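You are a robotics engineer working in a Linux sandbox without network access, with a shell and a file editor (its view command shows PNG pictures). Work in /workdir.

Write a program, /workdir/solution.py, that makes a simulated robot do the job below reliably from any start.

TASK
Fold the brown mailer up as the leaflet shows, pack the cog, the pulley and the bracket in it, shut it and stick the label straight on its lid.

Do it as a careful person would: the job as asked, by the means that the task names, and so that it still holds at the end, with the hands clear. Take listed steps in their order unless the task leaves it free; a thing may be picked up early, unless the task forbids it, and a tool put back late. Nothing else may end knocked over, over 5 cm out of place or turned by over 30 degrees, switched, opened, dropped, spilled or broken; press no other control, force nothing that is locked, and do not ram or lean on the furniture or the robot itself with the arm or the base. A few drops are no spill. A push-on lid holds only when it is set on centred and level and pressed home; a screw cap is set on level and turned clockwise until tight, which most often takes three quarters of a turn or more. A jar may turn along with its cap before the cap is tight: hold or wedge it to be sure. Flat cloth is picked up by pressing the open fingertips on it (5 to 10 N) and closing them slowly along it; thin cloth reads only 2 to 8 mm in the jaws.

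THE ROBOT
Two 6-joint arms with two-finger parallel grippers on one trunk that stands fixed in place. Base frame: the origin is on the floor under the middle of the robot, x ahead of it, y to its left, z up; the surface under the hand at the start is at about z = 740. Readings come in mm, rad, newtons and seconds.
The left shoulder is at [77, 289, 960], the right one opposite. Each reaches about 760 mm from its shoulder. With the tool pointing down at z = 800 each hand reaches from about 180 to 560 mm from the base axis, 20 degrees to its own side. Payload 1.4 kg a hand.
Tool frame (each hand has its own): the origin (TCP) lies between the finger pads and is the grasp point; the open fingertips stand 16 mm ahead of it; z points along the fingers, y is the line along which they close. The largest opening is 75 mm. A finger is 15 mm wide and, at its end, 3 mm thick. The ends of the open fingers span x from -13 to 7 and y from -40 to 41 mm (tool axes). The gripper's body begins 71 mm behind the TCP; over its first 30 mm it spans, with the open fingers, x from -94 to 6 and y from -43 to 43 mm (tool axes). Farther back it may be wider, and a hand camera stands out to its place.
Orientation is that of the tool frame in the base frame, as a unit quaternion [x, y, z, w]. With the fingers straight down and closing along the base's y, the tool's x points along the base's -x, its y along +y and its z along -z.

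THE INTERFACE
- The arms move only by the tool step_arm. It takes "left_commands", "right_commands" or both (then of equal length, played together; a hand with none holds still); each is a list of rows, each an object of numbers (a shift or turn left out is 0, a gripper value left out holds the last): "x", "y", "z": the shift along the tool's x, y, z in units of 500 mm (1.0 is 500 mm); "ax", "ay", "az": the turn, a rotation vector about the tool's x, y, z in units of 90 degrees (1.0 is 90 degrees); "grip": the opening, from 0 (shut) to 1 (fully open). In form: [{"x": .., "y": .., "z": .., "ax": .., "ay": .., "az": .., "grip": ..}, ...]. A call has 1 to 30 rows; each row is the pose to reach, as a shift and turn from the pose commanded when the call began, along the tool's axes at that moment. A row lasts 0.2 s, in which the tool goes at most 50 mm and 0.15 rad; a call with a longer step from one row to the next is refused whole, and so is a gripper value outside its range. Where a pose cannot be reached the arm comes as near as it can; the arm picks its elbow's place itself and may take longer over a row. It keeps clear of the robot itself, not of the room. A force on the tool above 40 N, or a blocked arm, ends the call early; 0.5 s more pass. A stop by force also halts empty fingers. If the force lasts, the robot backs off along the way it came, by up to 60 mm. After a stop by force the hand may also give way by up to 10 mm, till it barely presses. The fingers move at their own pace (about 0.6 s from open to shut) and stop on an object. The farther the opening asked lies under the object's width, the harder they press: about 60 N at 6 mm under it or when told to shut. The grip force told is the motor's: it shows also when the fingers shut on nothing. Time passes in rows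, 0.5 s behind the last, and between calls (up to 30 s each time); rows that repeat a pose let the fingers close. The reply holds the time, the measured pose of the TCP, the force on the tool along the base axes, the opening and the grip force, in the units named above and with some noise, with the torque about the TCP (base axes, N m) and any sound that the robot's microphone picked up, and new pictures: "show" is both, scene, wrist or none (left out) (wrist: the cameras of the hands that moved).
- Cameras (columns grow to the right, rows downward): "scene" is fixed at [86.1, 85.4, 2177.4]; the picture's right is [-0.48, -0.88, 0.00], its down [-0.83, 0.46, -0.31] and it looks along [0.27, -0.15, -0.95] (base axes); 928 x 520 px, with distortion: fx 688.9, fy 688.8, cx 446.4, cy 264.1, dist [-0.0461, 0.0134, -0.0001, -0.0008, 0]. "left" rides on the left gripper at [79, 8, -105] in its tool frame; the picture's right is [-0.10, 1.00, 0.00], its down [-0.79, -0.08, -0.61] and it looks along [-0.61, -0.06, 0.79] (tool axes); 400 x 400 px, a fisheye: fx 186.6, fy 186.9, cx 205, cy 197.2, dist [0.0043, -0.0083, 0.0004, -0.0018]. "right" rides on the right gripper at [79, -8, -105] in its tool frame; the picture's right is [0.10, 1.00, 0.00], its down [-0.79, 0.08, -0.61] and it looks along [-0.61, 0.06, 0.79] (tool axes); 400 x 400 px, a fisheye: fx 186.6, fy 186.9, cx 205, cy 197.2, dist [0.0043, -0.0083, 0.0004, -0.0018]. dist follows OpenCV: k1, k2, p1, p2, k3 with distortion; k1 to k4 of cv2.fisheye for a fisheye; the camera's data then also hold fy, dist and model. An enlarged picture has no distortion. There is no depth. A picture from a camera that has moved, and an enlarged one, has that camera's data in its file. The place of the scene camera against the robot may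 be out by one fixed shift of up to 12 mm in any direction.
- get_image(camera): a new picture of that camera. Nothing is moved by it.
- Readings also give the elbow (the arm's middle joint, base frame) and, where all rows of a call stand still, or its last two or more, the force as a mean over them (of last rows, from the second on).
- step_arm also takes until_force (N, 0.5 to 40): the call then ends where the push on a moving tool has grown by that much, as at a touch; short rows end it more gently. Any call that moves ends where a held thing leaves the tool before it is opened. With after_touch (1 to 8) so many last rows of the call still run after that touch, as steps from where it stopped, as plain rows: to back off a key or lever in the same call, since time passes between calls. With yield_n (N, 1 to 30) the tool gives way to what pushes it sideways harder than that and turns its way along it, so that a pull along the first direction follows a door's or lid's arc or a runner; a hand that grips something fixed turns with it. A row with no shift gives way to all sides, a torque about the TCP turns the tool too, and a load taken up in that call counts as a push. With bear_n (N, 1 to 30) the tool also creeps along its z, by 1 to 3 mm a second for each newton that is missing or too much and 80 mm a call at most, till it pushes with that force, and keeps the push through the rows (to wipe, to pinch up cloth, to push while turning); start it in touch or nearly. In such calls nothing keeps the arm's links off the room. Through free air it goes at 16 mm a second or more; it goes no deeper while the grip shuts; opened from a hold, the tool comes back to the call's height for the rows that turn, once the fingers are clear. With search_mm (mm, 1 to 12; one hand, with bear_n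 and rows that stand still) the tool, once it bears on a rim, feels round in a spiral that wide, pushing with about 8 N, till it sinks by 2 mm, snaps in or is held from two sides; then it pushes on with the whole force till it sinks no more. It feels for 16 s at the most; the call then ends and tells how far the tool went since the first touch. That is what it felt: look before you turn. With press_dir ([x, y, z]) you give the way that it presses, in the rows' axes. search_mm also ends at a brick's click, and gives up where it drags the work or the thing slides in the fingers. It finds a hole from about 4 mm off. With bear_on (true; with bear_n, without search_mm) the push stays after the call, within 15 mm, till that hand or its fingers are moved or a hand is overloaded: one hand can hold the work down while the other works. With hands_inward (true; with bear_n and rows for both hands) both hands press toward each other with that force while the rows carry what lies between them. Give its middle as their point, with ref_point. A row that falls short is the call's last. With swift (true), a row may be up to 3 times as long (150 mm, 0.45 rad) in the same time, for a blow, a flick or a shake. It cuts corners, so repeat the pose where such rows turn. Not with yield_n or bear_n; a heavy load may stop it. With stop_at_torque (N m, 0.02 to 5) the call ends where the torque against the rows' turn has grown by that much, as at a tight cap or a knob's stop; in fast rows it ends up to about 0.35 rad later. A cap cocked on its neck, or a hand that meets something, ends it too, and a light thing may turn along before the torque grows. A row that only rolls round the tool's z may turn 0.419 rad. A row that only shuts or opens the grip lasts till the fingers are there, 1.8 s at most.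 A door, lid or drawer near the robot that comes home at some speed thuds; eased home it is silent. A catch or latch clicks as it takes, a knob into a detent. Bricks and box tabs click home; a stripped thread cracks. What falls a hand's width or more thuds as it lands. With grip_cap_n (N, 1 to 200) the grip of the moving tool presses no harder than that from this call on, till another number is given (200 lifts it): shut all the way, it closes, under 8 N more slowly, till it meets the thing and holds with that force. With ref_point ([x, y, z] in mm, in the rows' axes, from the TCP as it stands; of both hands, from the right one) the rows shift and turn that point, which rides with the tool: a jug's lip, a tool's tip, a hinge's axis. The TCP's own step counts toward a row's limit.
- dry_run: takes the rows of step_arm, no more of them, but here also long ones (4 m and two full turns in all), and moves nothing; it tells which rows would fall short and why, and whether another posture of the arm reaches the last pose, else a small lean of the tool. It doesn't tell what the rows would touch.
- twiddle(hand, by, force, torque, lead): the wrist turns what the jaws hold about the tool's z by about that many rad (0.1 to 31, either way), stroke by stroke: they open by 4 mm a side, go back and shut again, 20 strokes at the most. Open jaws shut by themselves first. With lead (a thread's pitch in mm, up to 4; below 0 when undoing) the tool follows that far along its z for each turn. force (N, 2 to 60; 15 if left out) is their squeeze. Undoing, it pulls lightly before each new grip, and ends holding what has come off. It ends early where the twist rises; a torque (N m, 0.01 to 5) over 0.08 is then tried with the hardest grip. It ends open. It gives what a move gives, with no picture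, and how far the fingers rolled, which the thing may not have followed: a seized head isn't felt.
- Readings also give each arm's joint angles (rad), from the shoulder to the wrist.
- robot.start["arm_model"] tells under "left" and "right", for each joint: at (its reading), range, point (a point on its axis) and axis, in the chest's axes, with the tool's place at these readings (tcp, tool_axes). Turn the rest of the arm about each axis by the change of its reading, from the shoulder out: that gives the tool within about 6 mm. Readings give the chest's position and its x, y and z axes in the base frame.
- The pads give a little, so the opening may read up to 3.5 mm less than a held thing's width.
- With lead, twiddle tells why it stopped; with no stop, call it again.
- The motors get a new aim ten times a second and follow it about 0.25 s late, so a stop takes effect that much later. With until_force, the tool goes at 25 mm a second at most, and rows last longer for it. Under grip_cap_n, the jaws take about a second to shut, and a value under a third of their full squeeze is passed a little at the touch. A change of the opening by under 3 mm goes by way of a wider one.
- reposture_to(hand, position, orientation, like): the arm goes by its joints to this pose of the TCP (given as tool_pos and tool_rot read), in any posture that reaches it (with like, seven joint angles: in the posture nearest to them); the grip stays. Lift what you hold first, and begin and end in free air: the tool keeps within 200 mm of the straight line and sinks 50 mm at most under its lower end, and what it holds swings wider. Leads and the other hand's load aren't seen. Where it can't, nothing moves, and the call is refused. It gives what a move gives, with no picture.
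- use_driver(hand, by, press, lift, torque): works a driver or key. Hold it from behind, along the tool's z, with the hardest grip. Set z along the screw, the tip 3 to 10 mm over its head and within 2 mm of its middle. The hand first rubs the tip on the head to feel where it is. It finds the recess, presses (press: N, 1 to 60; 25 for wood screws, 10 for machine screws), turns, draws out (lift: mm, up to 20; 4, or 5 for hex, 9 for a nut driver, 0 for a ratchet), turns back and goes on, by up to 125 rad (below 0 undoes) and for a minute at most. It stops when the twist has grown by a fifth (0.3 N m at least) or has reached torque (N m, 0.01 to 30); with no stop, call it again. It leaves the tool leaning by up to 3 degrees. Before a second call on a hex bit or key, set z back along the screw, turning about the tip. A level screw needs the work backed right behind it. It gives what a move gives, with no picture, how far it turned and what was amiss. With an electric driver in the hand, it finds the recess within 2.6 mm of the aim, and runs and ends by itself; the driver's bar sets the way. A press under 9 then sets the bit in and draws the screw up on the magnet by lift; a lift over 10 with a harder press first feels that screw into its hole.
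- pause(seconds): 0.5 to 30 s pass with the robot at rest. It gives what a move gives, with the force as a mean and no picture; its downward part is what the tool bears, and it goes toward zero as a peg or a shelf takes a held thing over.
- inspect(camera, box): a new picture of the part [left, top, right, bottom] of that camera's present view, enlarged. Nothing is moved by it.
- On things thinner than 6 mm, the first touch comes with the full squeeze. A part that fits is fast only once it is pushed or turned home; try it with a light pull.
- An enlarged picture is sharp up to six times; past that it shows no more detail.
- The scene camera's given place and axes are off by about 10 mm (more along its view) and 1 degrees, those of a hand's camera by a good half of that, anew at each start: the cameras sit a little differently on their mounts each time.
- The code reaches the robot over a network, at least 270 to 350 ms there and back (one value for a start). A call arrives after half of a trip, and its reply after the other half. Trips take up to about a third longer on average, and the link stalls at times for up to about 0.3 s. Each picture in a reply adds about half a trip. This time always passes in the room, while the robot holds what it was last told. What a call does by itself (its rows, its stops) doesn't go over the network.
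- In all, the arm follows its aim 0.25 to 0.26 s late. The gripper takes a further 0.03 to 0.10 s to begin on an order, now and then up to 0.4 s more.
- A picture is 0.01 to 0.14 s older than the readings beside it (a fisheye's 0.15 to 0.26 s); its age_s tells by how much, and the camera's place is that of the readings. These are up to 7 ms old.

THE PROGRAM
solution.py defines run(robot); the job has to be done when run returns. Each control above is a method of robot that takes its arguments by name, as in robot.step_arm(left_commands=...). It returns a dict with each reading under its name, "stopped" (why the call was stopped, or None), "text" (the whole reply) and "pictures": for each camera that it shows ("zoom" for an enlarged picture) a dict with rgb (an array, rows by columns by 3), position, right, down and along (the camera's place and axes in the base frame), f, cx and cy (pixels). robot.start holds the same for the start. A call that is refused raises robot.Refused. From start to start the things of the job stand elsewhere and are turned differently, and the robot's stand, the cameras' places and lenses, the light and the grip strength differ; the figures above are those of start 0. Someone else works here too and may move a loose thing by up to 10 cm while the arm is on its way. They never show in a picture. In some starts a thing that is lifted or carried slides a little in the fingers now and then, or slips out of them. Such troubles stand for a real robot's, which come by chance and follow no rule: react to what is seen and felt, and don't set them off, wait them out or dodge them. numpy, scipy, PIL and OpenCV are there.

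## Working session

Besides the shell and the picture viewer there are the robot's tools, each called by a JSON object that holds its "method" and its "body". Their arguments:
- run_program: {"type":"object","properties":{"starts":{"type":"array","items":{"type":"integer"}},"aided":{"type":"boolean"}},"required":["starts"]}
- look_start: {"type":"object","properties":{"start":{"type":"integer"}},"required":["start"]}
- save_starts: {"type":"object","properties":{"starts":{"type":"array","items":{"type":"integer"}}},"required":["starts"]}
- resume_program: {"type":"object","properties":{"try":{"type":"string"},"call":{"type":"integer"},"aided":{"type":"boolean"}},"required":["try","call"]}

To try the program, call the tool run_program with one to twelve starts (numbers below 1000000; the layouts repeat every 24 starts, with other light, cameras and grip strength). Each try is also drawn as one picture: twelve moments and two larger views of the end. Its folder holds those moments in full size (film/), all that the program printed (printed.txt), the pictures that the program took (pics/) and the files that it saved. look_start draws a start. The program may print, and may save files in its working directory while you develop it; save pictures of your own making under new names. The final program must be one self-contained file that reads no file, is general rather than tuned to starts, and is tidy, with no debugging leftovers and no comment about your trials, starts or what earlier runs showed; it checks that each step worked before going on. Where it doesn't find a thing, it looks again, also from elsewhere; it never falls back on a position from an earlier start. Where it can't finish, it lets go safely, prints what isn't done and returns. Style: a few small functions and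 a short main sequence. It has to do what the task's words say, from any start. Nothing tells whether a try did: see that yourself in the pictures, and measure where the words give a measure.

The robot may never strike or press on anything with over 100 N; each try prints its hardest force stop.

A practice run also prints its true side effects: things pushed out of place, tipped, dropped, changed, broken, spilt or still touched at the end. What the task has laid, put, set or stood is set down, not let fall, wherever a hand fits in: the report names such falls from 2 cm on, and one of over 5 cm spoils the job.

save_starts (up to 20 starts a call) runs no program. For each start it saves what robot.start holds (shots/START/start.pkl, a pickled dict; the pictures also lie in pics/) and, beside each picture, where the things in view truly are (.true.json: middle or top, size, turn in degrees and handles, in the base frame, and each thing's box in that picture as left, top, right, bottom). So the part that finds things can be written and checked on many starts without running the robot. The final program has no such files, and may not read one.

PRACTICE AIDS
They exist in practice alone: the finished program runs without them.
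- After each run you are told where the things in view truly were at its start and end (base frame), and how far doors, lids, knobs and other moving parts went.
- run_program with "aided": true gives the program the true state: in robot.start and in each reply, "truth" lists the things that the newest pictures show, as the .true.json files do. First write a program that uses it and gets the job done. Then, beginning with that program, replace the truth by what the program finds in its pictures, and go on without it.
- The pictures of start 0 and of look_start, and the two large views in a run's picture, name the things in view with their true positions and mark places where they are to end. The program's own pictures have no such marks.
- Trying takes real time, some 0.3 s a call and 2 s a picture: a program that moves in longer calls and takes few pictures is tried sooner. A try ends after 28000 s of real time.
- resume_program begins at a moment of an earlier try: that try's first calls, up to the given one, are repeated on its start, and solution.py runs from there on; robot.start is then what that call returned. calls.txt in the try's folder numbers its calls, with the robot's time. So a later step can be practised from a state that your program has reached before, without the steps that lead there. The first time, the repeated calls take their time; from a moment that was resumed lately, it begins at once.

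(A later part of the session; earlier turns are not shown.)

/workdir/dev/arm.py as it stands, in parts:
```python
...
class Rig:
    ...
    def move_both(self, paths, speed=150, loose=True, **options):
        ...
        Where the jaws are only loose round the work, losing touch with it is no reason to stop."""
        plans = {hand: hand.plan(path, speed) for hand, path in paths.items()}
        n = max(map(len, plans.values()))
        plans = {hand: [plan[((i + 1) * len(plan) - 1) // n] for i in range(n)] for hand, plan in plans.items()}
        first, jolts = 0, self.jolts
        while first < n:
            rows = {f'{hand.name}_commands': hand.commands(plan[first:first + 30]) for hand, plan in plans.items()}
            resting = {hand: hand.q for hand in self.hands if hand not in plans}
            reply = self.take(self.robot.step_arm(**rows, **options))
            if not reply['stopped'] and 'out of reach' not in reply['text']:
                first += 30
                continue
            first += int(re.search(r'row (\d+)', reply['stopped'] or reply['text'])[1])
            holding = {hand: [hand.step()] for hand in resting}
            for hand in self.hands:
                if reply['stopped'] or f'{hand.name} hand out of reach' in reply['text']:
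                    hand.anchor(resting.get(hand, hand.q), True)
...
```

{"method": "run_program", "body": {"starts": [72,73,74,75,76,77,78,79,80,81,82,83]}}

```text
start 72: the program ran to its end; ended at 1075 s after 517 calls; force stops 0; side effects: none; picture: runs/097_start72/film.png
truly, at the start (base frame, mm): brown mailer middle [445.0, -136.0, 741.0], turned -81.0 degrees; cog middle [510.0, 370.0, 748.0], turned 41.0 degrees; brown mailer inside top [449.0, -136.0, 743.0], turned -81.0 degrees; pulley middle [349.0, 250.0, 748.0], turned -14.0 degrees; bracket middle [406.0, 326.0, 748.0], turned 146.0 degrees; label middle [429.0, -450.0, 815.0], turned -106.0 degrees; brown mailer front wall middle [361.0, -150.0, 741.0], turned to 0.0 degrees (shut 90.0, open 0.0); brown mailer left front ear middle [344.0, -39.0, 741.0], turned to -0.0 degrees (shut 90.0, open 0.0); brown mailer left outer wall middle [425.0, -11.0, 741.0], turned to -0.0 degrees (shut 90.0, open 0.0); brown mailer right front ear middle [381.0, -261.0, 741.0], turned to -0.0 degrees (shut 90.0, open 0.0); brown mailer left wall top middle [419.0, 26.0, 741.0], turned to -0.0 degrees (shut 90.0, open 0.0); brown mailer left inner wall middle [413.0, 62.0, 741.0], turned to -0.0 degrees (shut 90.0, open 0.0); brown mailer right outer wall middle [466.0, -262.0, 741.0], turned to -0.0 degrees (shut 90.0, open 0.0); brown mailer back wall middle [530.0, -122.0, 741.0], turned to -0.0 degrees (shut 90.0, open 0.0); brown mailer left back ear middle [510.0, -12.0, 741.0], turned to 0.0 degrees (shut 90.0, open 0.0); brown mailer right wall top middle [472.0, -299.0, 741.0], turned to -0.0 degrees (shut 90.0, open 0.0)
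truly, at the end (base frame, mm): brown mailer middle [413.0, 25.0, 741.0], turned -88.0 degrees; cog middle [420.0, -27.0, 751.0], turned 14.0 degrees; brown mailer inside top [417.0, 25.0, 743.0], turned -88.0 degrees; pulley middle [426.0, 24.0, 751.0], turned 3.0 degrees; bracket middle [440.0, 76.0, 751.0], turned -96.0 degrees; label middle [417.0, 4.0, 809.0], turned -89.0 degrees; label feeder middle [470.0, -462.0, 777.0], turned -106.0 degrees
truly, parts that move: brown mailer front wall turns from 90 (shut) to 0 (open) degrees: 0 at the start, 0 to 147.9 on the way, 89.3 at the end; brown mailer left front ear turns from 90 (shut) to 0 (open) degrees: -0 at the start, -28.6 to 172 on the way, 89.4 at the end; brown mailer left outer wall turns from 90 (shut) to 0 (open) degrees: -0 at the start, -0.3 to 90.4 on the way, 89.6 at the end; brown mailer right front ear turns from 90 (shut) to 0 (open) degrees: -0 at the start, -28.6 to 172 on the way, 89.4 at the end; brown mailer left wall top turns from 90 (shut) to 0 (open) degrees: -0 at the start, -0 to 94.9 on the way, 88.5 at the end; brown mailer left inner wall turns from 90 (shut) to 0 (open) degrees: -0 at the start, -0.1 to 121 on the way, 90.9 at the end; brown mailer right outer wall turns from 90 (shut) to 0 (open) degrees: -0 at the start, -0.1 to 90.2 on the way, 89.6 at the end; brown mailer back wall turns from 90 (shut) to 0 (open) degrees: -0 at the start, -0.3 to 145.4 on the way, 90.7 at the end
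The mailer is folded, packed, shut and labelled.

start 73: the program ran to its end; ended at 1124 s after 542 calls; force stops 0; side effects: none; picture: runs/097_start73/film.png
truly, at the start (base frame, mm): brown mailer middle [298.0, -69.0, 741.0], turned -105.0 degrees; cog middle [435.0, 305.0, 748.0], turned -142.0 degrees; brown mailer inside top [302.0, -71.0, 743.0], turned -105.0 degrees; pulley middle [444.0, 194.0, 748.0], turned -36.0 degrees; bracket middle [269.0, 163.0, 748.0], turned -173.0 degrees; label middle [519.0, -320.0, 815.0], turned -55.0 degrees; brown mailer left inner wall middle [350.0, 125.0, 741.0], turned to -0.0 degrees (shut 90.0, open 0.0); brown mailer left wall top middle [341.0, 90.0, 741.0], turned to -0.0 degrees (shut 90.0, open 0.0); brown mailer right outer wall middle [265.0, -193.0, 741.0], turned to -0.0 degrees (shut 90.0, open 0.0); brown mailer left outer wall middle [331.0, 54.0, 741.0], turned to -0.0 degrees (shut 90.0, open 0.0); brown mailer right back ear middle [350.0, -200.0, 741.0], turned to 0.0 degrees (shut 90.0, open 0.0); brown mailer back wall middle [381.0, -92.0, 741.0], turned to -0.0 degrees (shut 90.0, open 0.0); brown mailer right wall top middle [255.0, -229.0, 741.0], turned to -0.0 degrees (shut 90.0, open 0.0); brown mailer left front ear middle [246.0, 61.0, 741.0], turned to -0.0 degrees (shut 90.0, open 0.0); brown mailer right front ear middle [187.0, -156.0, 741.0], turned to -0.0 degrees (shut 90.0, open 0.0); brown mailer front wall middle [216.0, -47.0, 741.0], turned to 0.0 degrees (shut 90.0, open 0.0)
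truly, at the end (base frame, mm): brown mailer middle [404.0, 104.0, 741.0], turned -89.0 degrees; cog middle [418.0, 48.0, 751.0], turned -119.0 degrees; brown mailer inside top [408.0, 105.0, 743.0], turned -89.0 degrees; pulley middle [428.0, 100.0, 751.0], turned -30.0 degrees; label middle [406.0, 83.0, 809.0], turned -89.0 degrees
truly, parts that move: brown mailer left inner wall turns from 90 (shut) to 0 (open) degrees: -0 at the start, -0.1 to 119.1 on the way, 91 at the end; brown mailer left wall top turns from 90 (shut) to 0 (open) degrees: -0 at the start, -0 to 92.9 on the way, 88.4 at the end; brown mailer right outer wall turns from 90 (shut) to 0 (open) degrees: -0 at the start, -0.1 to 89.9 on the way, 89.6 at the end; brown mailer left outer wall turns from 90 (shut) to 0 (open) degrees: -0 at the start, -1.3 to 90.3 on the way, 89.6 at the end; brown mailer right back ear turns from 90 (shut) to 0 (open) degrees: 0 at the start, -19.2 to 147.9 on the way, 89.5 at the end; brown mailer back wall turns from 90 (shut) to 0 (open) degrees: -0 at the start, -0.3 to 145.3 on the way, 91.1 at the end; brown mailer right wall top turns from 90 (shut) to 0 (open) degrees: -0 at the start, -0 to 90.8 on the way, 86.7 at the end; brown mailer left front ear turns from 90 (shut) to 0 (open) degrees: -0 at the start, -33.6 to 172 on the way, 89.4 at the end
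The mailer is folded, packed, shut and labelled.

start 74: the program ran to its end; ended at 1063 s after 525 calls; force stops 1, the hardest at 40 N; side effects: post label on the floor; picture: runs/097_start74/film.png
truly, at the start (base frame, mm): brown mailer middle [448.0, 29.0, 741.0], turned -48.0 degrees; cog middle [357.0, 429.0, 748.0], turned 130.0 degrees; brown mailer inside top [451.0, 31.0, 743.0], turned -48.0 degrees; pulley middle [554.0, 421.0, 748.0], turned 157.0 degrees; bracket middle [391.0, 264.0, 748.0], turned -66.0 degrees; label middle [474.0, -330.0, 815.0], turned -98.0 degrees; brown mailer left front ear middle [310.0, 55.0, 741.0], turned to -0.0 degrees (shut 90.0, open 0.0); brown mailer front wall middle [385.0, -29.0, 741.0], turned to 0.0 degrees (shut 90.0, open 0.0); brown mailer left outer wall middle [362.0, 123.0, 741.0], turned to -0.0 degrees (shut 90.0, open 0.0); brown mailer right front ear middle [462.0, -111.0, 741.0], turned to -0.0 degrees (shut 90.0, open 0.0); brown mailer left wall top middle [337.0, 150.0, 741.0], turned to -0.0 degrees (shut 90.0, open 0.0); brown mailer left inner wall middle [312.0, 177.0, 741.0], turned to -0.0 degrees (shut 90.0, open 0.0); brown mailer right outer wall middle [534.0, -66.0, 741.0], turned to -0.0 degrees (shut 90.0, open 0.0); brown mailer left back ear middle [434.0, 168.0, 741.0], turned to 0.0 degrees (shut 90.0, open 0.0); brown mailer back wall middle [511.0, 86.0, 741.0], turned to -0.0 degrees (shut 90.0, open 0.0); brown mailer right wall top middle [559.0, -93.0, 741.0], turned to -0.0 degrees (shut 90.0, open 0.0)
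truly, at the end (base frame, mm): brown mailer middle [405.0, 139.0, 741.0], turned -76.0 degrees; cog middle [424.0, 82.0, 751.0], turned 100.0 degrees; brown mailer inside top [409.0, 140.0, 743.0], turned -76.0 degrees; pulley middle [424.0, 137.0, 751.0], turned 152.0 degrees; bracket middle [417.0, 196.0, 751.0], turned -71.0 degrees; label middle [66.0, -634.0, 871.0], turned 115.0 degrees; brown mailer left lid wing middle [424.0, 229.0, 861.0], turned to 88.5 degrees (shut 90.0, open 0.0); brown mailer left wall top middle [383.0, 227.0, 810.0], turned to 90.3 degrees (shut 90.0, open 0.0); brown mailer left front ear middle [351.0, 218.0, 776.0], turned to 89.4 degrees (shut 90.0, open 0.0); brown mailer left outer wall middle [382.0, 230.0, 776.0], turned to 89.5 degrees (shut 90.0, open 0.0); brown mailer left inner wall middle [384.0, 223.0, 776.0], turned to 89.1 degrees (shut 90.0, open 0.0); brown mailer left back ear middle [414.0, 235.0, 776.0], turned to 89.4 degrees (shut 90.0, open 0.0); label feeder middle [516.0, -336.0, 777.0], turned -98.0 degrees
truly, parts that move: brown mailer left front ear turns from 90 (shut) to 0 (open) degrees: -0 at the start, -32.1 to 172 on the way, 89.4 at the end; brown mailer front wall turns from 90 (shut) to 0 (open) degrees: 0 at the start, 0 to 148.7 on the way, 83.5 at the end; brown mailer left outer wall turns from 90 (shut) to 0 (open) degrees: -0 at the start, -1.2 to 90.3 on the way, 89.5 at the end; brown mailer right front ear turns from 90 (shut) to 0 (open) degrees: -0 at the start, -32.1 to 172 on the way, 89.4 at the end; brown mailer left wall top turns from 90 (shut) to 0 (open) degrees: -0 at the start, -0 to 94.9 on the way, 90.3 at the end; brown mailer left inner wall turns from 90 (shut)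 to 0 (open) degrees: -0 at the start, -0 to 119 on the way, 89.1 at the end; brown mailer right outer wall turns from 90 (shut) to 0 (open) degrees: -0 at the start, -0.1 to 90.3 on the way, 89.5 at the end; brown mailer left back ear turns from 90 (shut) to 0 (open) degrees: 0 at the start, -6.3 to 152.2 on the way, 89.4 at the end
Stopped because the mailer is not to be seen as it should be. Not done: sticking the label on.

start 75: the program ran to its end; ended at 1115 s after 555 calls; force stops 1, the hardest at 40 N; side effects: none; picture: runs/097_start75/film.png
truly, at the start (base frame, mm): brown mailer middle [515.0, 59.0, 741.0], turned 132.0 degrees; cog middle [479.0, 294.0, 748.0], turned 91.0 degrees; brown mailer inside top [512.0, 56.0, 743.0], turned 132.0 degrees; pulley middle [322.0, 489.0, 748.0], turned 100.0 degrees; bracket middle [592.0, 302.0, 748.0], turned 154.0 degrees; label middle [358.0, -309.0, 815.0], turned -75.0 degrees; brown mailer right lid wing middle [318.0, 24.0, 741.0], turned to 0.0 degrees (shut 90.0, open 0.0); brown mailer tuck flap middle [330.0, -109.0, 741.0], turned to -0.0 degrees (shut 90.0, open 0.0); brown mailer lid middle [390.0, -55.0, 741.0], turned to -0.0 degrees (shut 90.0, open 0.0); brown mailer right back ear middle [377.0, 86.0, 741.0], turned to 0.0 degrees (shut 90.0, open 0.0); brown mailer back wall middle [452.0, 1.0, 741.0], turned to -0.0 degrees (shut 90.0, open 0.0); brown mailer right inner wall middle [380.0, 208.0, 741.0], turned to -0.0 degrees (shut 90.0, open 0.0); brown mailer right wall top middle [404.0, 181.0, 741.0], turned to -0.0 degrees (shut 90.0, open 0.0); brown mailer left lid wing middle [462.0, -134.0, 741.0], turned to 0.0 degrees (shut 90.0, open 0.0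); brown mailer right outer wall middle [429.0, 153.0, 741.0], turned to -0.0 degrees (shut 90.0, open 0.0); brown mailer left back ear middle [529.0, -81.0, 741.0], turned to 0.0 degrees (shut 90.0, open 0.0)
truly, at the end (base frame, mm): brown mailer middle [404.0, 116.0, 741.0], turned -89.0 degrees; cog middle [418.0, 59.0, 751.0], turned 80.0 degrees; brown mailer inside top [408.0, 116.0, 743.0], turned -89.0 degrees; bracket middle [428.0, 172.0, 751.0], turned -81.0 degrees; label middle [406.0, 95.0, 809.0], turned -89.0 degrees; label feeder middle [399.0, -298.0, 777.0], turned -75.0 degrees
truly, parts that move: brown mailer right lid wing turns from 90 (shut) to 0 (open) degrees: 0 at the start, -0.5 to 170.6 on the way, 92.3 at the end; brown mailer tuck flap turns from 90 (shut) to 0 (open) degrees: -0 at the start, -0.4 to 123.1 on the way, 88.1 at the end; brown mailer lid turns from 90 (shut) to 0 (open) degrees: -0 at the start, -2.2 to 91.7 on the way, 91.5 at the end; brown mailer right back ear turns from 90 (shut) to 0 (open) degrees: 0 at the start, -18.1 to 143.5 on the way, 89.5 at the end; brown mailer back wall turns from 90 (shut) to 0 (open) degrees: -0 at the start, -0.4 to 144.9 on the way, 91.1 at the end; brown mailer right inner wall turns from 90 (shut) to 0 (open) degrees: -0 at the start, -0 to 115.8 on the way, 92.4 at the end; brown mailer right wall top turns from 90 (shut) to 0 (open) degrees: -0 at the start, -0 to 91 on the way, 87 at the end; brown mailer left lid wing turns from 90 (shut) to 0 (open) degrees: 0 at the start, -1.9 to 166.3 on the way, 89.1 at the end
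The mailer is folded, packed, shut and labelled.

start 76: the program ran to its end; ended at 1104 s after 571 calls; force stops 0; side effects: none; picture: runs/097_start76/film.png
truly, at the start (base frame, mm): brown mailer middle [478.0, -143.0, 741.0], turned 155.0 degrees; cog middle [440.0, 164.0, 748.0], turned 141.0 degrees; brown mailer inside top [476.0, -147.0, 743.0], turned 155.0 degrees; pulley middle [592.0, 128.0, 748.0], turned -144.0 degrees; bracket middle [358.0, 361.0, 748.0], turned 47.0 degrees; label middle [571.0, -465.0, 815.0], turned -121.0 degrees; brown mailer right lid wing middle [309.0, -250.0, 741.0], turned to 0.0 degrees (shut 90.0, open 0.0); brown mailer right back ear middle [340.0, -171.0, 741.0], turned to 0.0 degrees (shut 90.0, open 0.0); brown mailer back wall middle [441.0, -220.0, 741.0], turned to -0.0 degrees (shut 90.0, open 0.0); brown mailer lid middle [405.0, -296.0, 741.0], turned to -0.0 degrees (shut 90.0, open 0.0); brown mailer right outer wall middle [363.0, -88.0, 741.0], turned to -0.0 degrees (shut 90.0, open 0.0); brown mailer right wall top middle [329.0, -72.0, 741.0], turned to -0.0 degrees (shut 90.0, open 0.0); brown mailer right inner wall middle [296.0, -57.0, 741.0], turned to -0.0 degrees (shut 90.0, open 0.0); brown mailer tuck flap middle [371.0, -369.0, 741.0], turned to -0.0 degrees (shut 90.0, open 0.0); brown mailer right front ear middle [412.0, -19.0, 741.0], turned to -0.0 degrees (shut 90.0, open 0.0); brown mailer left lid wing middle [502.0, -341.0, 741.0], turned to 0.0 degrees (shut 90.0, open 0.0)
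truly, at the end (base frame, mm): brown mailer middle [392.0, 29.0, 741.0], turned -89.0 degrees; cog middle [398.0, -25.0, 751.0], turned 140.0 degrees; brown mailer inside top [396.0, 30.0, 743.0], turned -89.0 degrees; pulley middle [407.0, 28.0, 751.0], turned -127.0 degrees; bracket middle [384.0, 80.0, 751.0], turned 111.0 degrees; label middle [391.0, 8.0, 809.0], turned -90.0 degrees
truly, parts that move: brown mailer right lid wing turns from 90 (shut) to 0 (open) degrees: 0 at the start, 0 to 166.2 on the way, 89.1 at the end; brown mailer right back ear turns from 90 (shut) to 0 (open) degrees: 0 at the start, -20.6 to 152.8 on the way, 89.5 at the end; brown mailer back wall turns from 90 (shut) to 0 (open) degrees: -0 at the start, -0.3 to 145.6 on the way, 91.1 at the end; brown mailer lid turns from 90 (shut) to 0 (open) degrees: -0 at the start, -3.4 to 91.5 on the way, 91.5 at the end; brown mailer right outer wall turns from 90 (shut) to 0 (open) degrees: -0 at the start, -0.1 to 90.4 on the way, 89.6 at the end; brown mailer right wall top turns from 90 (shut) to 0 (open) degrees: -0 at the start, -0.1 to 90.3 on the way, 87.9 at the end; brown mailer right inner wall turns from 90 (shut) to 0 (open) degrees: -0 at the start, -0 to 109 on the way, 91.5 at the end; brown mailer tuck flap turns from 90 (shut) to 0 (open) degrees: -0 at the start, -0 to 129 on the way, 88.1 at the end
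The mailer is folded, packed, shut and labelled.

start 77: the program ran to its end; ended at 1050 s after 504 calls; force stops 0; side effects: none; picture: runs/097_start77/film.png
truly, at the start (base frame, mm): brown mailer middle [427.0, 176.0, 741.0], turned -114.0 degrees; cog middle [339.0, 399.0, 748.0], turned 60.0 degrees; brown mailer inside top [430.0, 174.0, 743.0], turned -114.0 degrees; pulley middle [293.0, 308.0, 748.0], turned -72.0 degrees; bracket middle [265.0, 411.0, 748.0], turned -67.0 degrees; label middle [478.0, -354.0, 815.0], turned -72.0 degrees; brown mailer right front ear middle [304.0, 107.0, 741.0], turned to -0.0 degrees (shut 90.0, open 0.0); brown mailer right inner wall middle [344.0, -8.0, 741.0], turned to -0.0 degrees (shut 90.0, open 0.0); brown mailer right wall top middle [359.0, 26.0, 741.0], turned to -0.0 degrees (shut 90.0, open 0.0); brown mailer right outer wall middle [375.0, 60.0, 741.0], turned to -0.0 degrees (shut 90.0, open 0.0); brown mailer left front ear middle [396.0, 313.0, 741.0], turned to -0.0 degrees (shut 90.0, open 0.0); brown mailer front wall middle [349.0, 211.0, 741.0], turned to 0.0 degrees (shut 90.0, open 0.0); brown mailer right back ear middle [457.0, 39.0, 741.0], turned to 0.0 degrees (shut 90.0, open 0.0); brown mailer left outer wall middle [479.0, 292.0, 741.0], turned to -0.0 degrees (shut 90.0, open 0.0); brown mailer left wall top middle [494.0, 327.0, 741.0], turned to -0.0 degrees (shut 90.0, open 0.0); brown mailer left inner wall middle [509.0, 360.0, 741.0], turned to -0.0 degrees (shut 90.0, open 0.0)
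truly, at the end (base frame, mm): brown mailer middle [402.0, 67.0, 741.0], turned -90.0 degrees; brown mailer inside top [406.0, 67.0, 743.0], turned -90.0 degrees; pulley middle [414.0, 68.0, 751.0], turned -133.0 degrees; label middle [403.0, 46.0, 809.0], turned -90.0 degrees
truly, parts that move: brown mailer right front ear turns from 90 (shut) to 0 (open) degrees: -0 at the start, -35.7 to 172 on the way, 89.5 at the end; brown mailer right inner wall turns from 90 (shut) to 0 (open) degrees: -0 at the start, -0 to 117.7 on the way, 93.4 at the end; brown mailer right wall top turns from 90 (shut) to 0 (open) degrees: -0 at the start, -0 to 90.3 on the way, 86 at the end; brown mailer right outer wall turns from 90 (shut) to 0 (open) degrees: -0 at the start, -0.1 to 90.4 on the way, 89.6 at the end; brown mailer left front ear turns from 90 (shut) to 0 (open) degrees: -0 at the start, -35.7 to 172 on the way, 89.4 at the end; brown mailer front wall turns from 90 (shut) to 0 (open) degrees: 0 at the start, 0 to 149.8 on the way, 86.6 at the end; brown mailer right back ear turns from 90 (shut) to 0 (open) degrees: 0 at the start, -16.9 to 154.4 on the way, 89.5 at the end; brown mailer left outer wall turns from 90 (shut) to 0 (open) degrees: -0 at the start, -1.2 to 90.3 on the way, 89.6 at the end
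The mailer is folded, packed, shut and labelled.

start 78: the program ran to its end; ended at 1210 s after 576 calls; force stops 0; side effects: none; picture: runs/097_start78/film.png
truly, at the start (base frame, mm): brown mailer middle [466.0, -8.0, 741.0], turned -113.0 degrees; cog middle [709.0, 154.0, 748.0], turned -139.0 degrees; brown mailer inside top [470.0, -9.0, 743.0], turned -113.0 degrees; pulley middle [354.0, 224.0, 748.0], turned 31.0 degrees; bracket middle [581.0, 324.0, 748.0], turned 96.0 degrees; label middle [558.0, -283.0, 815.0], turned -103.0 degrees; brown mailer right front ear middle [344.0, -78.0, 741.0], turned to -0.0 degrees (shut 90.0, open 0.0); brown mailer right wall top middle [401.0, -159.0, 741.0], turned to -0.0 degrees (shut 90.0, open 0.0); brown mailer right outer wall middle [415.0, -125.0, 741.0], turned to -0.0 degrees (shut 90.0, open 0.0); brown mailer right inner wall middle [386.0, -192.0, 741.0], turned to -0.0 degrees (shut 90.0, open 0.0); brown mailer front wall middle [388.0, 26.0, 741.0], turned to 0.0 degrees (shut 90.0, open 0.0); brown mailer left front ear middle [434.0, 129.0, 741.0], turned to -0.0 degrees (shut 90.0, open 0.0); brown mailer right back ear middle [498.0, -144.0, 741.0], turned to 0.0 degrees (shut 90.0, open 0.0); brown mailer back wall middle [545.0, -42.0, 741.0], turned to -0.0 degrees (shut 90.0, open 0.0); brown mailer left outer wall middle [517.0, 109.0, 741.0], turned to -0.0 degrees (shut 90.0, open 0.0); brown mailer left wall top middle [532.0, 144.0, 741.0], turned to -0.0 degrees (shut 90.0, open 0.0)
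truly, at the end (base frame, mm): brown mailer middle [401.0, 99.0, 741.0], turned -91.0 degrees; cog middle [409.0, 43.0, 751.0], turned -132.0 degrees; brown mailer inside top [405.0, 99.0, 743.0], turned -91.0 degrees; bracket middle [411.0, 154.0, 751.0], turned 91.0 degrees; label middle [404.0, 76.0, 809.0], turned -91.0 degrees
truly, parts that move: brown mailer right front ear turns from 90 (shut) to 0 (open) degrees: -0 at the start, -32.9 to 172 on the way, 89.5 at the end; brown mailer right wall top turns from 90 (shut) to 0 (open) degrees: -0 at the start, -0 to 90 on the way, 86.8 at the end; brown mailer right outer wall turns from 90 (shut) to 0 (open) degrees: -0 at the start, -0.1 to 90.3 on the way, 89.6 at the end; brown mailer right inner wall turns from 90 (shut) to 0 (open) degrees: -0 at the start, -0 to 119.7 on the way, 92.6 at the end; brown mailer front wall turns from 90 (shut) to 0 (open) degrees: 0 at the start, -0.1 to 149 on the way, 89.1 at the end; brown mailer left front ear turns from 90 (shut) to 0 (open) degrees: -0 at the start, -32.9 to 172 on the way, 89.4 at the end; brown mailer right back ear turns from 90 (shut) to 0 (open) degrees: 0 at the start, -18.2 to 152.5 on the way, 89.5 at the end; brown mailer back wall turns from 90 (shut) to 0 (open) degrees: -0 at the start, -0.3 to 145.3 on the way, 91.1 at the end
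The mailer is folded, packed, shut and labelled.

start 79: the program ran to its end; ended at 1130 s after 562 calls; force stops 0; side effects: none; picture: runs/097_start79/film.png
truly, at the start (base frame, mm): brown mailer middle [384.0, -142.0, 741.0], turned 32.0 degrees; cog middle [332.0, 258.0, 748.0], turned -29.0 degrees; brown mailer inside top [382.0, -139.0, 743.0], turned 32.0 degrees; pulley middle [402.0, 312.0, 748.0], turned 114.0 degrees; bracket middle [500.0, 81.0, 748.0], turned -136.0 degrees; label middle [523.0, -407.0, 815.0], turned -90.0 degrees; brown mailer right lid wing middle [386.0, 58.0, 741.0], turned to 0.0 degrees (shut 90.0, open 0.0); brown mailer tuck flap middle [253.0, 71.0, 741.0], turned to -0.0 degrees (shut 90.0, open 0.0); brown mailer left outer wall middle [276.0, -209.0, 741.0], turned to -0.0 degrees (shut 90.0, open 0.0); brown mailer front wall middle [429.0, -214.0, 741.0], turned to 0.0 degrees (shut 90.0, open 0.0); brown mailer lid middle [295.0, 2.0, 741.0], turned to -0.0 degrees (shut 90.0, open 0.0); brown mailer left front ear middle [332.0, -273.0, 741.0], turned to -0.0 degrees (shut 90.0, open 0.0); brown mailer back wall middle [339.0, -69.0, 741.0], turned to -0.0 degrees (shut 90.0, open 0.0); brown mailer left back ear middle [244.0, -130.0, 741.0], turned to 0.0 degrees (shut 90.0, open 0.0); brown mailer left wall top middle [244.0, -229.0, 741.0], turned to -0.0 degrees (shut 90.0, open 0.0); brown mailer right back ear middle [436.0, -11.0, 741.0], turned to 0.0 degrees (shut 90.0, open 0.0)
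truly, at the end (base frame, mm): brown mailer middle [406.0, 19.0, 741.0], turned -91.0 degrees; cog middle [410.0, -34.0, 751.0], turned -12.0 degrees; brown mailer inside top [410.0, 19.0, 743.0], turned -91.0 degrees; pulley middle [421.0, 18.0, 751.0], turned 108.0 degrees; bracket middle [429.0, 74.0, 751.0], turned -82.0 degrees; label middle [408.0, -3.0, 809.0], turned -91.0 degrees
truly, parts that move: brown mailer right lid wing turns from 90 (shut) to 0 (open) degrees: 0 at the start, -0.4 to 166.6 on the way, 89.1 at the end; brown mailer tuck flap turns from 90 (shut) to 0 (open) degrees: -0 at the start, -0 to 128.3 on the way, 88 at the end; brown mailer left outer wall turns from 90 (shut) to 0 (open) degrees: -0 at the start, -1.1 to 90.3 on the way, 89.6 at the end; brown mailer front wall turns from 90 (shut) to 0 (open) degrees: 0 at the start, 0 to 148 on the way, 83.9 at the end; brown mailer lid turns from 90 (shut) to 0 (open) degrees: -0 at the start, -3.3 to 91.9 on the way, 91.5 at the end; brown mailer left front ear turns from 90 (shut) to 0 (open) degrees: -0 at the start, -29.2 to 172 on the way, 89.4 at the end; brown mailer back wall turns from 90 (shut) to 0 (open) degrees: -0 at the start, -0.3 to 145 on the way, 91.1 at the end; brown mailer left back ear turns from 90 (shut) to 0 (open) degrees: 0 at the start, -6.6 to 151.9 on the way, 89.5 at the end
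The mailer is folded, packed, shut and labelled.

start 80: the program ran to its end; ended at 1105 s after 535 calls; force stops 0; side effects: none; picture: runs/097_start80/film.png
truly, at the start (base frame, mm): brown mailer middle [449.0, -118.0, 741.0], turned -66.0 degrees; cog middle [393.0, 354.0, 748.0], turned 81.0 degrees; brown mailer inside top [453.0, -116.0, 743.0], turned -66.0 degrees; pulley middle [503.0, 102.0, 748.0], turned -2.0 degrees; bracket middle [340.0, 217.0, 748.0], turned 100.0 degrees; label middle [378.0, -393.0, 815.0], turned -95.0 degrees; brown mailer left front ear middle [327.0, -49.0, 741.0], turned to -0.0 degrees (shut 90.0, open 0.0); brown mailer front wall middle [371.0, -152.0, 741.0], turned to 0.0 degrees (shut 90.0, open 0.0); brown mailer left outer wall middle [398.0, -1.0, 741.0], turned to -0.0 degrees (shut 90.0, open 0.0); brown mailer left inner wall middle [368.0, 66.0, 741.0], turned to -0.0 degrees (shut 90.0, open 0.0); brown mailer left wall top middle [383.0, 33.0, 741.0], turned to -0.0 degrees (shut 90.0, open 0.0); brown mailer right front ear middle [418.0, -255.0, 741.0], turned to -0.0 degrees (shut 90.0, open 0.0); brown mailer left back ear middle [481.0, 19.0, 741.0], turned to 0.0 degrees (shut 90.0, open 0.0); brown mailer back wall middle [528.0, -84.0, 741.0], turned to -0.0 degrees (shut 90.0, open 0.0); brown mailer right outer wall middle [501.0, -235.0, 741.0], turned to -0.0 degrees (shut 90.0, open 0.0); brown mailer right wall top middle [516.0, -269.0, 741.0], turned to -0.0 degrees (shut 90.0, open 0.0)
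truly, at the end (base frame, mm): brown mailer middle [413.0, 19.0, 741.0], turned -92.0 degrees; cog middle [419.0, -41.0, 751.0], turned 49.0 degrees; brown mailer inside top [417.0, 19.0, 743.0], turned -92.0 degrees; pulley middle [430.0, 15.0, 751.0], turned 12.0 degrees; bracket middle [414.0, 71.0, 751.0], turned 98.0 degrees; label middle [415.0, -2.0, 809.0], turned -92.0 degrees; label feeder middle [420.0, -396.0, 777.0], turned -95.0 degrees
truly, parts that move: brown mailer left front ear turns from 90 (shut) to 0 (open) degrees: -0 at the start, -27.9 to 172 on the way, 89.4 at the end; brown mailer front wall turns from 90 (shut) to 0 (open) degrees: 0 at the start, 0 to 147.4 on the way, 83.4 at the end; brown mailer left outer wall turns from 90 (shut) to 0 (open) degrees: -0 at the start, -0.3 to 90.1 on the way, 89.6 at the end; brown mailer left inner wall turns from 90 (shut) to 0 (open) degrees: -0 at the start, -0 to 120 on the way, 94.5 at the end; brown mailer left wall top turns from 90 (shut) to 0 (open) degrees: -0 at the start, -0 to 90.4 on the way, 84.9 at the end; brown mailer right front ear turns from 90 (shut) to 0 (open) degrees: -0 at the start, -27.9 to 172 on the way, 89.4 at the end; brown mailer left back ear turns from 90 (shut) to 0 (open) degrees: 0 at the start, -7.1 to 147.7 on the way, 89.5 at the end; brown mailer back wall turns from 90 (shut) to 0 (open) degrees: -0 at the start, -0.2 to 145.2 on the way, 91.1 at the end
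The mailer is folded, packed, shut and labelled.

start 81: the program ran to its end; ended at 1036 s after 522 calls; force stops 0; side effects: none; picture: runs/097_start81/film.png
truly, at the start (base frame, mm): brown mailer middle [455.0, 23.0, 741.0], turned -62.0 degrees; cog middle [456.0, 450.0, 748.0], turned -47.0 degrees; brown mailer inside top [458.0, 24.0, 743.0], turned -62.0 degrees; pulley middle [584.0, 287.0, 748.0], turned -107.0 degrees; bracket middle [723.0, 263.0, 748.0], turned 43.0 degrees; label middle [557.0, -295.0, 815.0], turned -97.0 degrees; brown mailer left inner wall middle [362.0, 201.0, 741.0], turned to -0.0 degrees (shut 90.0, open 0.0); brown mailer left wall top middle [379.0, 169.0, 741.0], turned to -0.0 degrees (shut 90.0, open 0.0); brown mailer front wall middle [379.0, -17.0, 741.0], turned to 0.0 degrees (shut 90.0, open 0.0); brown mailer left outer wall middle [396.0, 136.0, 741.0], turned to -0.0 degrees (shut 90.0, open 0.0); brown mailer right front ear middle [432.0, -116.0, 741.0], turned to -0.0 degrees (shut 90.0, open 0.0); brown mailer left back ear middle [477.0, 161.0, 741.0], turned to 0.0 degrees (shut 90.0, open 0.0); brown mailer left front ear middle [328.0, 84.0, 741.0], turned to -0.0 degrees (shut 90.0, open 0.0); brown mailer left lid wing middle [555.0, 195.0, 741.0], turned to 0.0 degrees (shut 90.0, open 0.0); brown mailer right outer wall middle [514.0, -91.0, 741.0], turned to -0.0 degrees (shut 90.0, open 0.0); brown mailer right wall top middle [531.0, -124.0, 741.0], turned to -0.0 degrees (shut 90.0, open 0.0)
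truly, at the end (base frame, mm): brown mailer middle [415.0, 105.0, 741.0], turned -90.0 degrees; cog middle [422.0, 49.0, 751.0], turned -78.0 degrees; brown mailer inside top [419.0, 105.0, 743.0], turned -90.0 degrees; pulley middle [432.0, 99.0, 751.0], turned -116.0 degrees; bracket middle [412.0, 157.0, 751.0], turned 99.0 degrees; label middle [416.0, 86.0, 809.0], turned -91.0 degrees
truly, parts that move: brown mailer left inner wall turns from 90 (shut) to 0 (open) degrees: -0 at the start, -0.1 to 117.9 on the way, 90.8 at the end; brown mailer left wall top turns from 90 (shut) to 0 (open) degrees: -0 at the start, -0 to 92.5 on the way, 88.6 at the end; brown mailer front wall turns from 90 (shut) to 0 (open) degrees: 0 at the start, -0.1 to 149.1 on the way, 83.5 at the end; brown mailer left outer wall turns from 90 (shut) to 0 (open) degrees: -0 at the start, -1.1 to 90.2 on the way, 89.6 at the end; brown mailer right front ear turns from 90 (shut) to 0 (open) degrees: -0 at the start, -33.7 to 133.4 on the way, 89.4 at the end; brown mailer left back ear turns from 90 (shut) to 0 (open) degrees: 0 at the start, -6.1 to 152.4 on the way, 89.5 at the end; brown mailer left front ear turns from 90 (shut) to 0 (open) degrees: -0 at the start, -33.7 to 172 on the way, 89.4 at the end; brown mailer left lid wing turns from 90 (shut) to 0 (open) degrees: 0 at the start, -1.4 to 165.8 on the way, 89.1 at the end
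The mailer is folded, packed, shut and labelled.

start 82: the program ran to its end; ended at 1092 s after 529 calls; force stops 0; side effects: none; picture: runs/097_start82/film.png
truly, at the start (base frame, mm): brown mailer middle [452.0, 72.0, 741.0], turned -108.0 degrees; cog middle [636.0, 286.0, 748.0], turned -150.0 degrees; brown mailer inside top [456.0, 70.0, 743.0], turned -108.0 degrees; pulley middle [670.0, 410.0, 748.0], turned -4.0 degrees; bracket middle [719.0, 119.0, 748.0], turned 103.0 degrees; label middle [550.0, -454.0, 815.0], turned -78.0 degrees; brown mailer right inner wall middle [391.0, -120.0, 741.0], turned to -0.0 degrees (shut 90.0, open 0.0); brown mailer right wall top middle [402.0, -85.0, 741.0], turned to -0.0 degrees (shut 90.0, open 0.0); brown mailer right front ear middle [338.0, -10.0, 741.0], turned to -0.0 degrees (shut 90.0, open 0.0); brown mailer right outer wall middle [413.0, -50.0, 741.0], turned to -0.0 degrees (shut 90.0, open 0.0); brown mailer right back ear middle [498.0, -61.0, 741.0], turned to 0.0 degrees (shut 90.0, open 0.0); brown mailer front wall middle [371.0, 98.0, 741.0], turned to 0.0 degrees (shut 90.0, open 0.0); brown mailer back wall middle [533.0, 46.0, 741.0], turned to -0.0 degrees (shut 90.0, open 0.0); brown mailer right lid wing middle [580.0, -81.0, 741.0], turned to 0.0 degrees (shut 90.0, open 0.0); brown mailer left front ear middle [406.0, 205.0, 741.0], turned to -0.0 degrees (shut 90.0, open 0.0); brown mailer lid middle [613.0, 20.0, 741.0], turned to -0.0 degrees (shut 90.0, open 0.0)
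truly, at the end (base frame, mm): brown mailer middle [405.0, 34.0, 741.0], turned -86.0 degrees; cog middle [417.0, -19.0, 751.0], turned -166.0 degrees; brown mailer inside top [409.0, 35.0, 743.0], turned -86.0 degrees; pulley middle [420.0, 36.0, 751.0], turned -18.0 degrees; bracket middle [395.0, 90.0, 751.0], turned 105.0 degrees; label middle [550.0, -454.0, 815.0], turned -78.0 degrees
truly, parts that move: brown mailer right inner wall turns from 90 (shut) to 0 (open) degrees: -0 at the start, -0 to 118.3 on the way, 91.4 at the end; brown mailer right wall top turns from 90 (shut) to 0 (open) degrees: -0 at the start, -0 to 92.3 on the way, 88 at the end; brown mailer right front ear turns from 90 (shut) to 0 (open) degrees: -0 at the start, -29.7 to 172 on the way, 89.4 at the end; brown mailer right outer wall turns from 90 (shut) to 0 (open) degrees: -0 at the start, -0.1 to 90.3 on the way, 89.6 at the end; brown mailer right back ear turns from 90 (shut) to 0 (open) degrees: 0 at the start, -17 to 150.1 on the way, 89.4 at the end; brown mailer front wall turns from 90 (shut) to 0 (open) degrees: 0 at the start, -0.1 to 148.2 on the way, 83.2 at the end; brown mailer back wall turns from 90 (shut) to 0 (open) degrees: -0 at the start, -0.2 to 145 on the way, 87.9 at the end; brown mailer right lid wing turns from 90 (shut) to 0 (open) degrees: 0 at the start, -1.3 to 165.6 on the way, 88.8 at the end
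Stopped because the lid does not stay shut. Not done: shutting the lid; sticking the label on.

start 83: the program ran to its end; ended at 1032 s after 529 calls; force stops 0; side effects: none; picture: runs/097_start83/film.png
truly, at the start (base frame, mm): brown mailer middle [553.0, -33.0, 741.0], turned 73.0 degrees; cog middle [350.0, 332.0, 748.0], turned -129.0 degrees; brown mailer inside top [550.0, -32.0, 743.0], turned 73.0 degrees; pulley middle [489.0, 204.0, 748.0], turned 28.0 degrees; bracket middle [615.0, 300.0, 748.0], turned 31.0 degrees; label middle [568.0, -432.0, 815.0], turned -66.0 degrees; brown mailer left lid wing middle [361.0, -86.0, 741.0], turned to 0.0 degrees (shut 90.0, open 0.0); brown mailer left back ear middle [440.0, -117.0, 741.0], turned to 0.0 degrees (shut 90.0, open 0.0); brown mailer lid middle [391.0, 16.0, 741.0], turned to -0.0 degrees (shut 90.0, open 0.0); brown mailer tuck flap middle [315.0, 39.0, 741.0], turned to -0.0 degrees (shut 90.0, open 0.0); brown mailer back wall middle [471.0, -8.0, 741.0], turned to -0.0 degrees (shut 90.0, open 0.0); brown mailer left outer wall middle [516.0, -155.0, 741.0], turned to -0.0 degrees (shut 90.0, open 0.0); brown mailer left wall top middle [505.0, -191.0, 741.0], turned to -0.0 degrees (shut 90.0, open 0.0); brown mailer left inner wall middle [495.0, -226.0, 741.0], turned to -0.0 degrees (shut 90.0, open 0.0); brown mailer right lid wing middle [423.0, 118.0, 741.0], turned to 0.0 degrees (shut 90.0, open 0.0); brown mailer right back ear middle [506.0, 99.0, 741.0], turned to 0.0 degrees (shut 90.0, open 0.0)
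truly, at the end (base frame, mm): brown mailer middle [382.0, 81.0, 741.0], turned -63.0 degrees; cog middle [417.0, 31.0, 751.0], turned -98.0 degrees; brown mailer inside top [386.0, 82.0, 743.0], turned -63.0 degrees; pulley middle [398.0, 83.0, 751.0], turned 63.0 degrees; bracket middle [354.0, 128.0, 751.0], turned 131.0 degrees; label middle [215.0, -550.0, 957.0], turned -179.0 degrees; brown mailer left lid wing middle [363.0, 173.0, 858.0], turned to 68.9 degrees (shut 90.0, open 0.0)
truly, parts that move: brown mailer left lid wing turns from 90 (shut) to 0 (open) degrees: 0 at the start, -1.5 to 165.8 on the way, 68.9 at the end; brown mailer left back ear turns from 90 (shut) to 0 (open) degrees: 0 at the start, -7.2 to 153.3 on the way, 89.4 at the end; brown mailer lid turns from 90 (shut) to 0 (open) degrees: -0 at the start, -6.4 to 12.5 on the way, 1.7 at the end; brown mailer tuck flap turns from 90 (shut) to 0 (open) degrees: -0 at the start, -0.2 to 118 on the way, 50.7 at the end; brown mailer back wall turns from 90 (shut) to 0 (open) degrees: -0 at the start, -0.3 to 145.5 on the way, 91.1 at the end; brown mailer left outer wall turns from 90 (shut) to 0 (open) degrees: -0 at the start, -0.4 to 90.4 on the way, 89.6 at the end; brown mailer left wall top turns from 90 (shut) to 0 (open) degrees: -0 at the start, -0 to 94.9 on the way, 89.7 at the end; brown mailer left inner wall turns from 90 (shut) to 0 (open) degrees: -0 at the start, -0.1 to 121.1 on the way, 89.6 at the end
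Stopped because the mailer is not to be seen as it should be. Not done: sticking the label on.
```

```bash
cd /workdir; cp solution.py v/final_097.py; ls runs/097_start74 | head; for s in 74 82 83; do ls runs/097_start$s/pics/*.png | wc -l; done; cat tile.py; python - <<'E'
import glob,cv2,numpy as np
rows=[]
for s,a,b in ((83,-24,-8),):
    fs=sorted(glob.glob(f'runs/097_start{s}/pics/*.png'),key=lambda f:int(f.split('/')[-1].split('_')[0]))[a:b]
    ims=[cv2.putText(cv2.resize(cv2.imread(f),(250,250)),f.split('/')[-1][:3],(5,20),0,.6,(255,255,0),2) for f in fs]
    rows+=[np.hstack(ims[:8]),np.hstack(ims[8:])]
cv2.imwrite('v/m.png',np.vstack(rows))
E
```

```text
calls.txt
film
film.png
pics
printed.txt
solution.py
146
138
151
import sys,cv2,numpy as np,glob
def tile(files,out,cols=2,w=928):
    ims=[]
    for f in files:
        im=cv2.imread(f) if isinstance(f,str) else f
        im=cv2.resize(im,(w,int(im.shape[0]*w/im.shape[1])),interpolation=cv2.INTER_AREA)
        if isinstance(f,str): cv2.putText(im,f.split('/')[-1],(4,16),0,0.55,(0,255,255),1,cv2.LINE_AA)
        ims.append(im)
    rows=[]
    for i in range(0,len(ims),cols):
        r=ims[i:i+cols]; h=max(m.shape[0] for m in r)
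        r=[np.pad(m,((0,h-m.shape[0]),(0,0),(0,0))) for m in r]
        while len(r)<cols: r.append(np.zeros((h,w,3),np.uint8))
        rows.append(np.hstack(r))
    cv2.imwrite(out,np.vstack(rows))
if __name__=='__main__':
    tile(sys.argv[4:],sys.argv[1],int(sys.argv[2]),int(sys.argv[3]))
```

View /workdir/v/m.png

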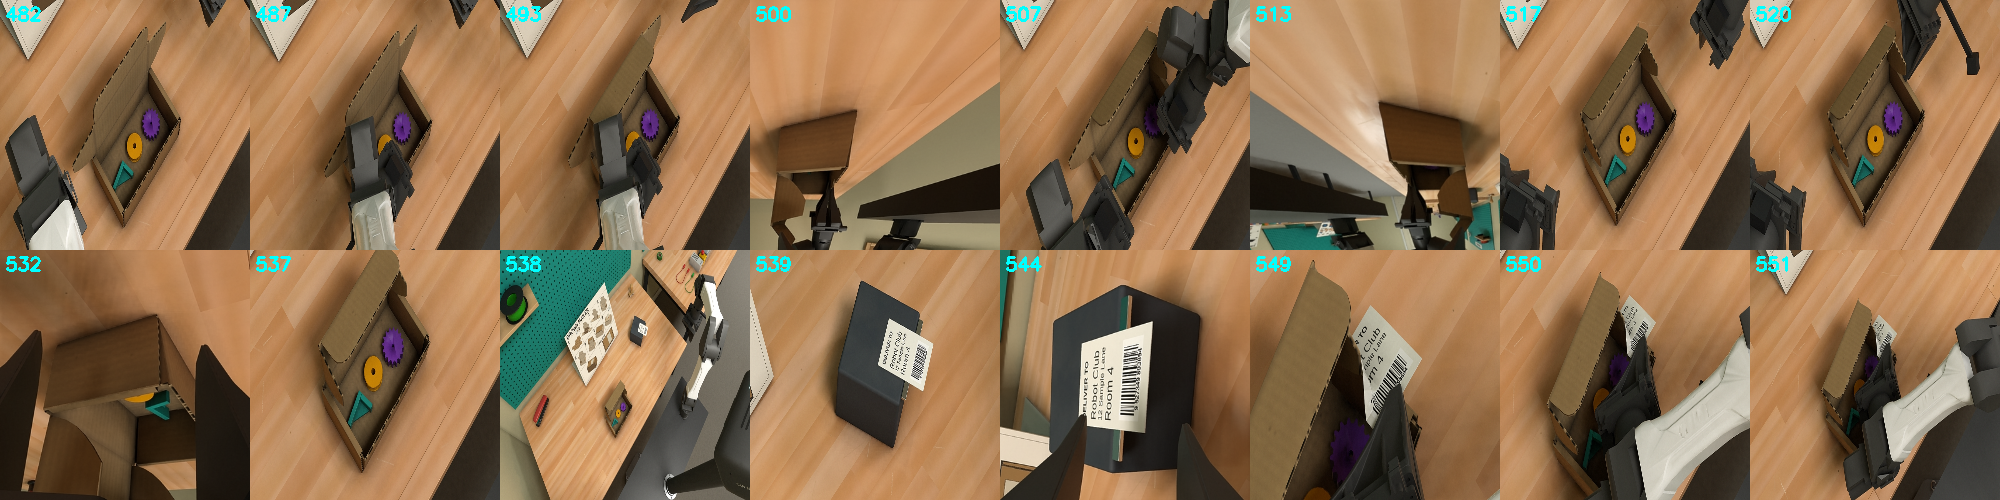

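```bash
cd /workdir; cat > mo.py <<'E'
import glob,cv2,sys,numpy as np
# mo.py size cols run:a:b ...
w,c=int(sys.argv[1]),int(sys.argv[2]);ims=[]
for arg in sys.argv[3:]:
    r,a,b=arg.split(':')
    fs=sorted(glob.glob(f'runs/{r}*/pics/*.png'),key=lambda f:int(f.split('/')[-1].split('_')[0]))[int(a):int(b) if b else None]
    ims+=[cv2.putText(cv2.resize(cv2.imread(f),(w,w),interpolation=cv2.INTER_AREA),f.split('/')[-1][:3],(5,20),0,.6,(255,255,0),2) for f in fs]
ims+=[0*ims[0]]*(-len(ims)%c)
cv2.imwrite('v/m.png',np.vstack([np.hstack(ims[i:i+c]) for i in range(0,len(ims),c)]))
E
python mo.py 240 8 097_start74:-18:-10 097_start82:-8:; tail -42 runs/097_start82/calls.txt | tr '\n' ';' | sed 's/ s / /g; s/step_arm/S/g'
```

```text
488 994.1 reposture_to;489 997.0 S;490 998.8 S;491 999.9 reposture_to;492 1003.4 S;493 1004.7 pause;494 1005.0 inspect;495 1010.8 S;496 1013.4 S;497 1013.8 inspect;498 1020.5 S;499 1023.9 S;500 1026.0 S;501 1028.7 S;502 1031.4 S;503 1033.3 S;504 1037.0 S;505 1038.3 pause;506 1038.7 inspect;507 1044.7 S;508 1047.2 S;509 1047.6 inspect;510 1054.9 S;511 1057.8 S;512 1059.9 S;513 1062.6 S;514 1065.3 S;515 1067.2 S;516 1070.8 S;517 1072.2 pause;518 1073.6 pause;519 1073.9 inspect;520 1076.9 S;521 1078.7 S;522 1080.9 S;523 1082.2 S;524 1084.0 reposture_to;525 1085.1 S;526 1086.5 S;527 1088.6 S;528 1089.8 S;529 1091.8 reposture_to;
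```

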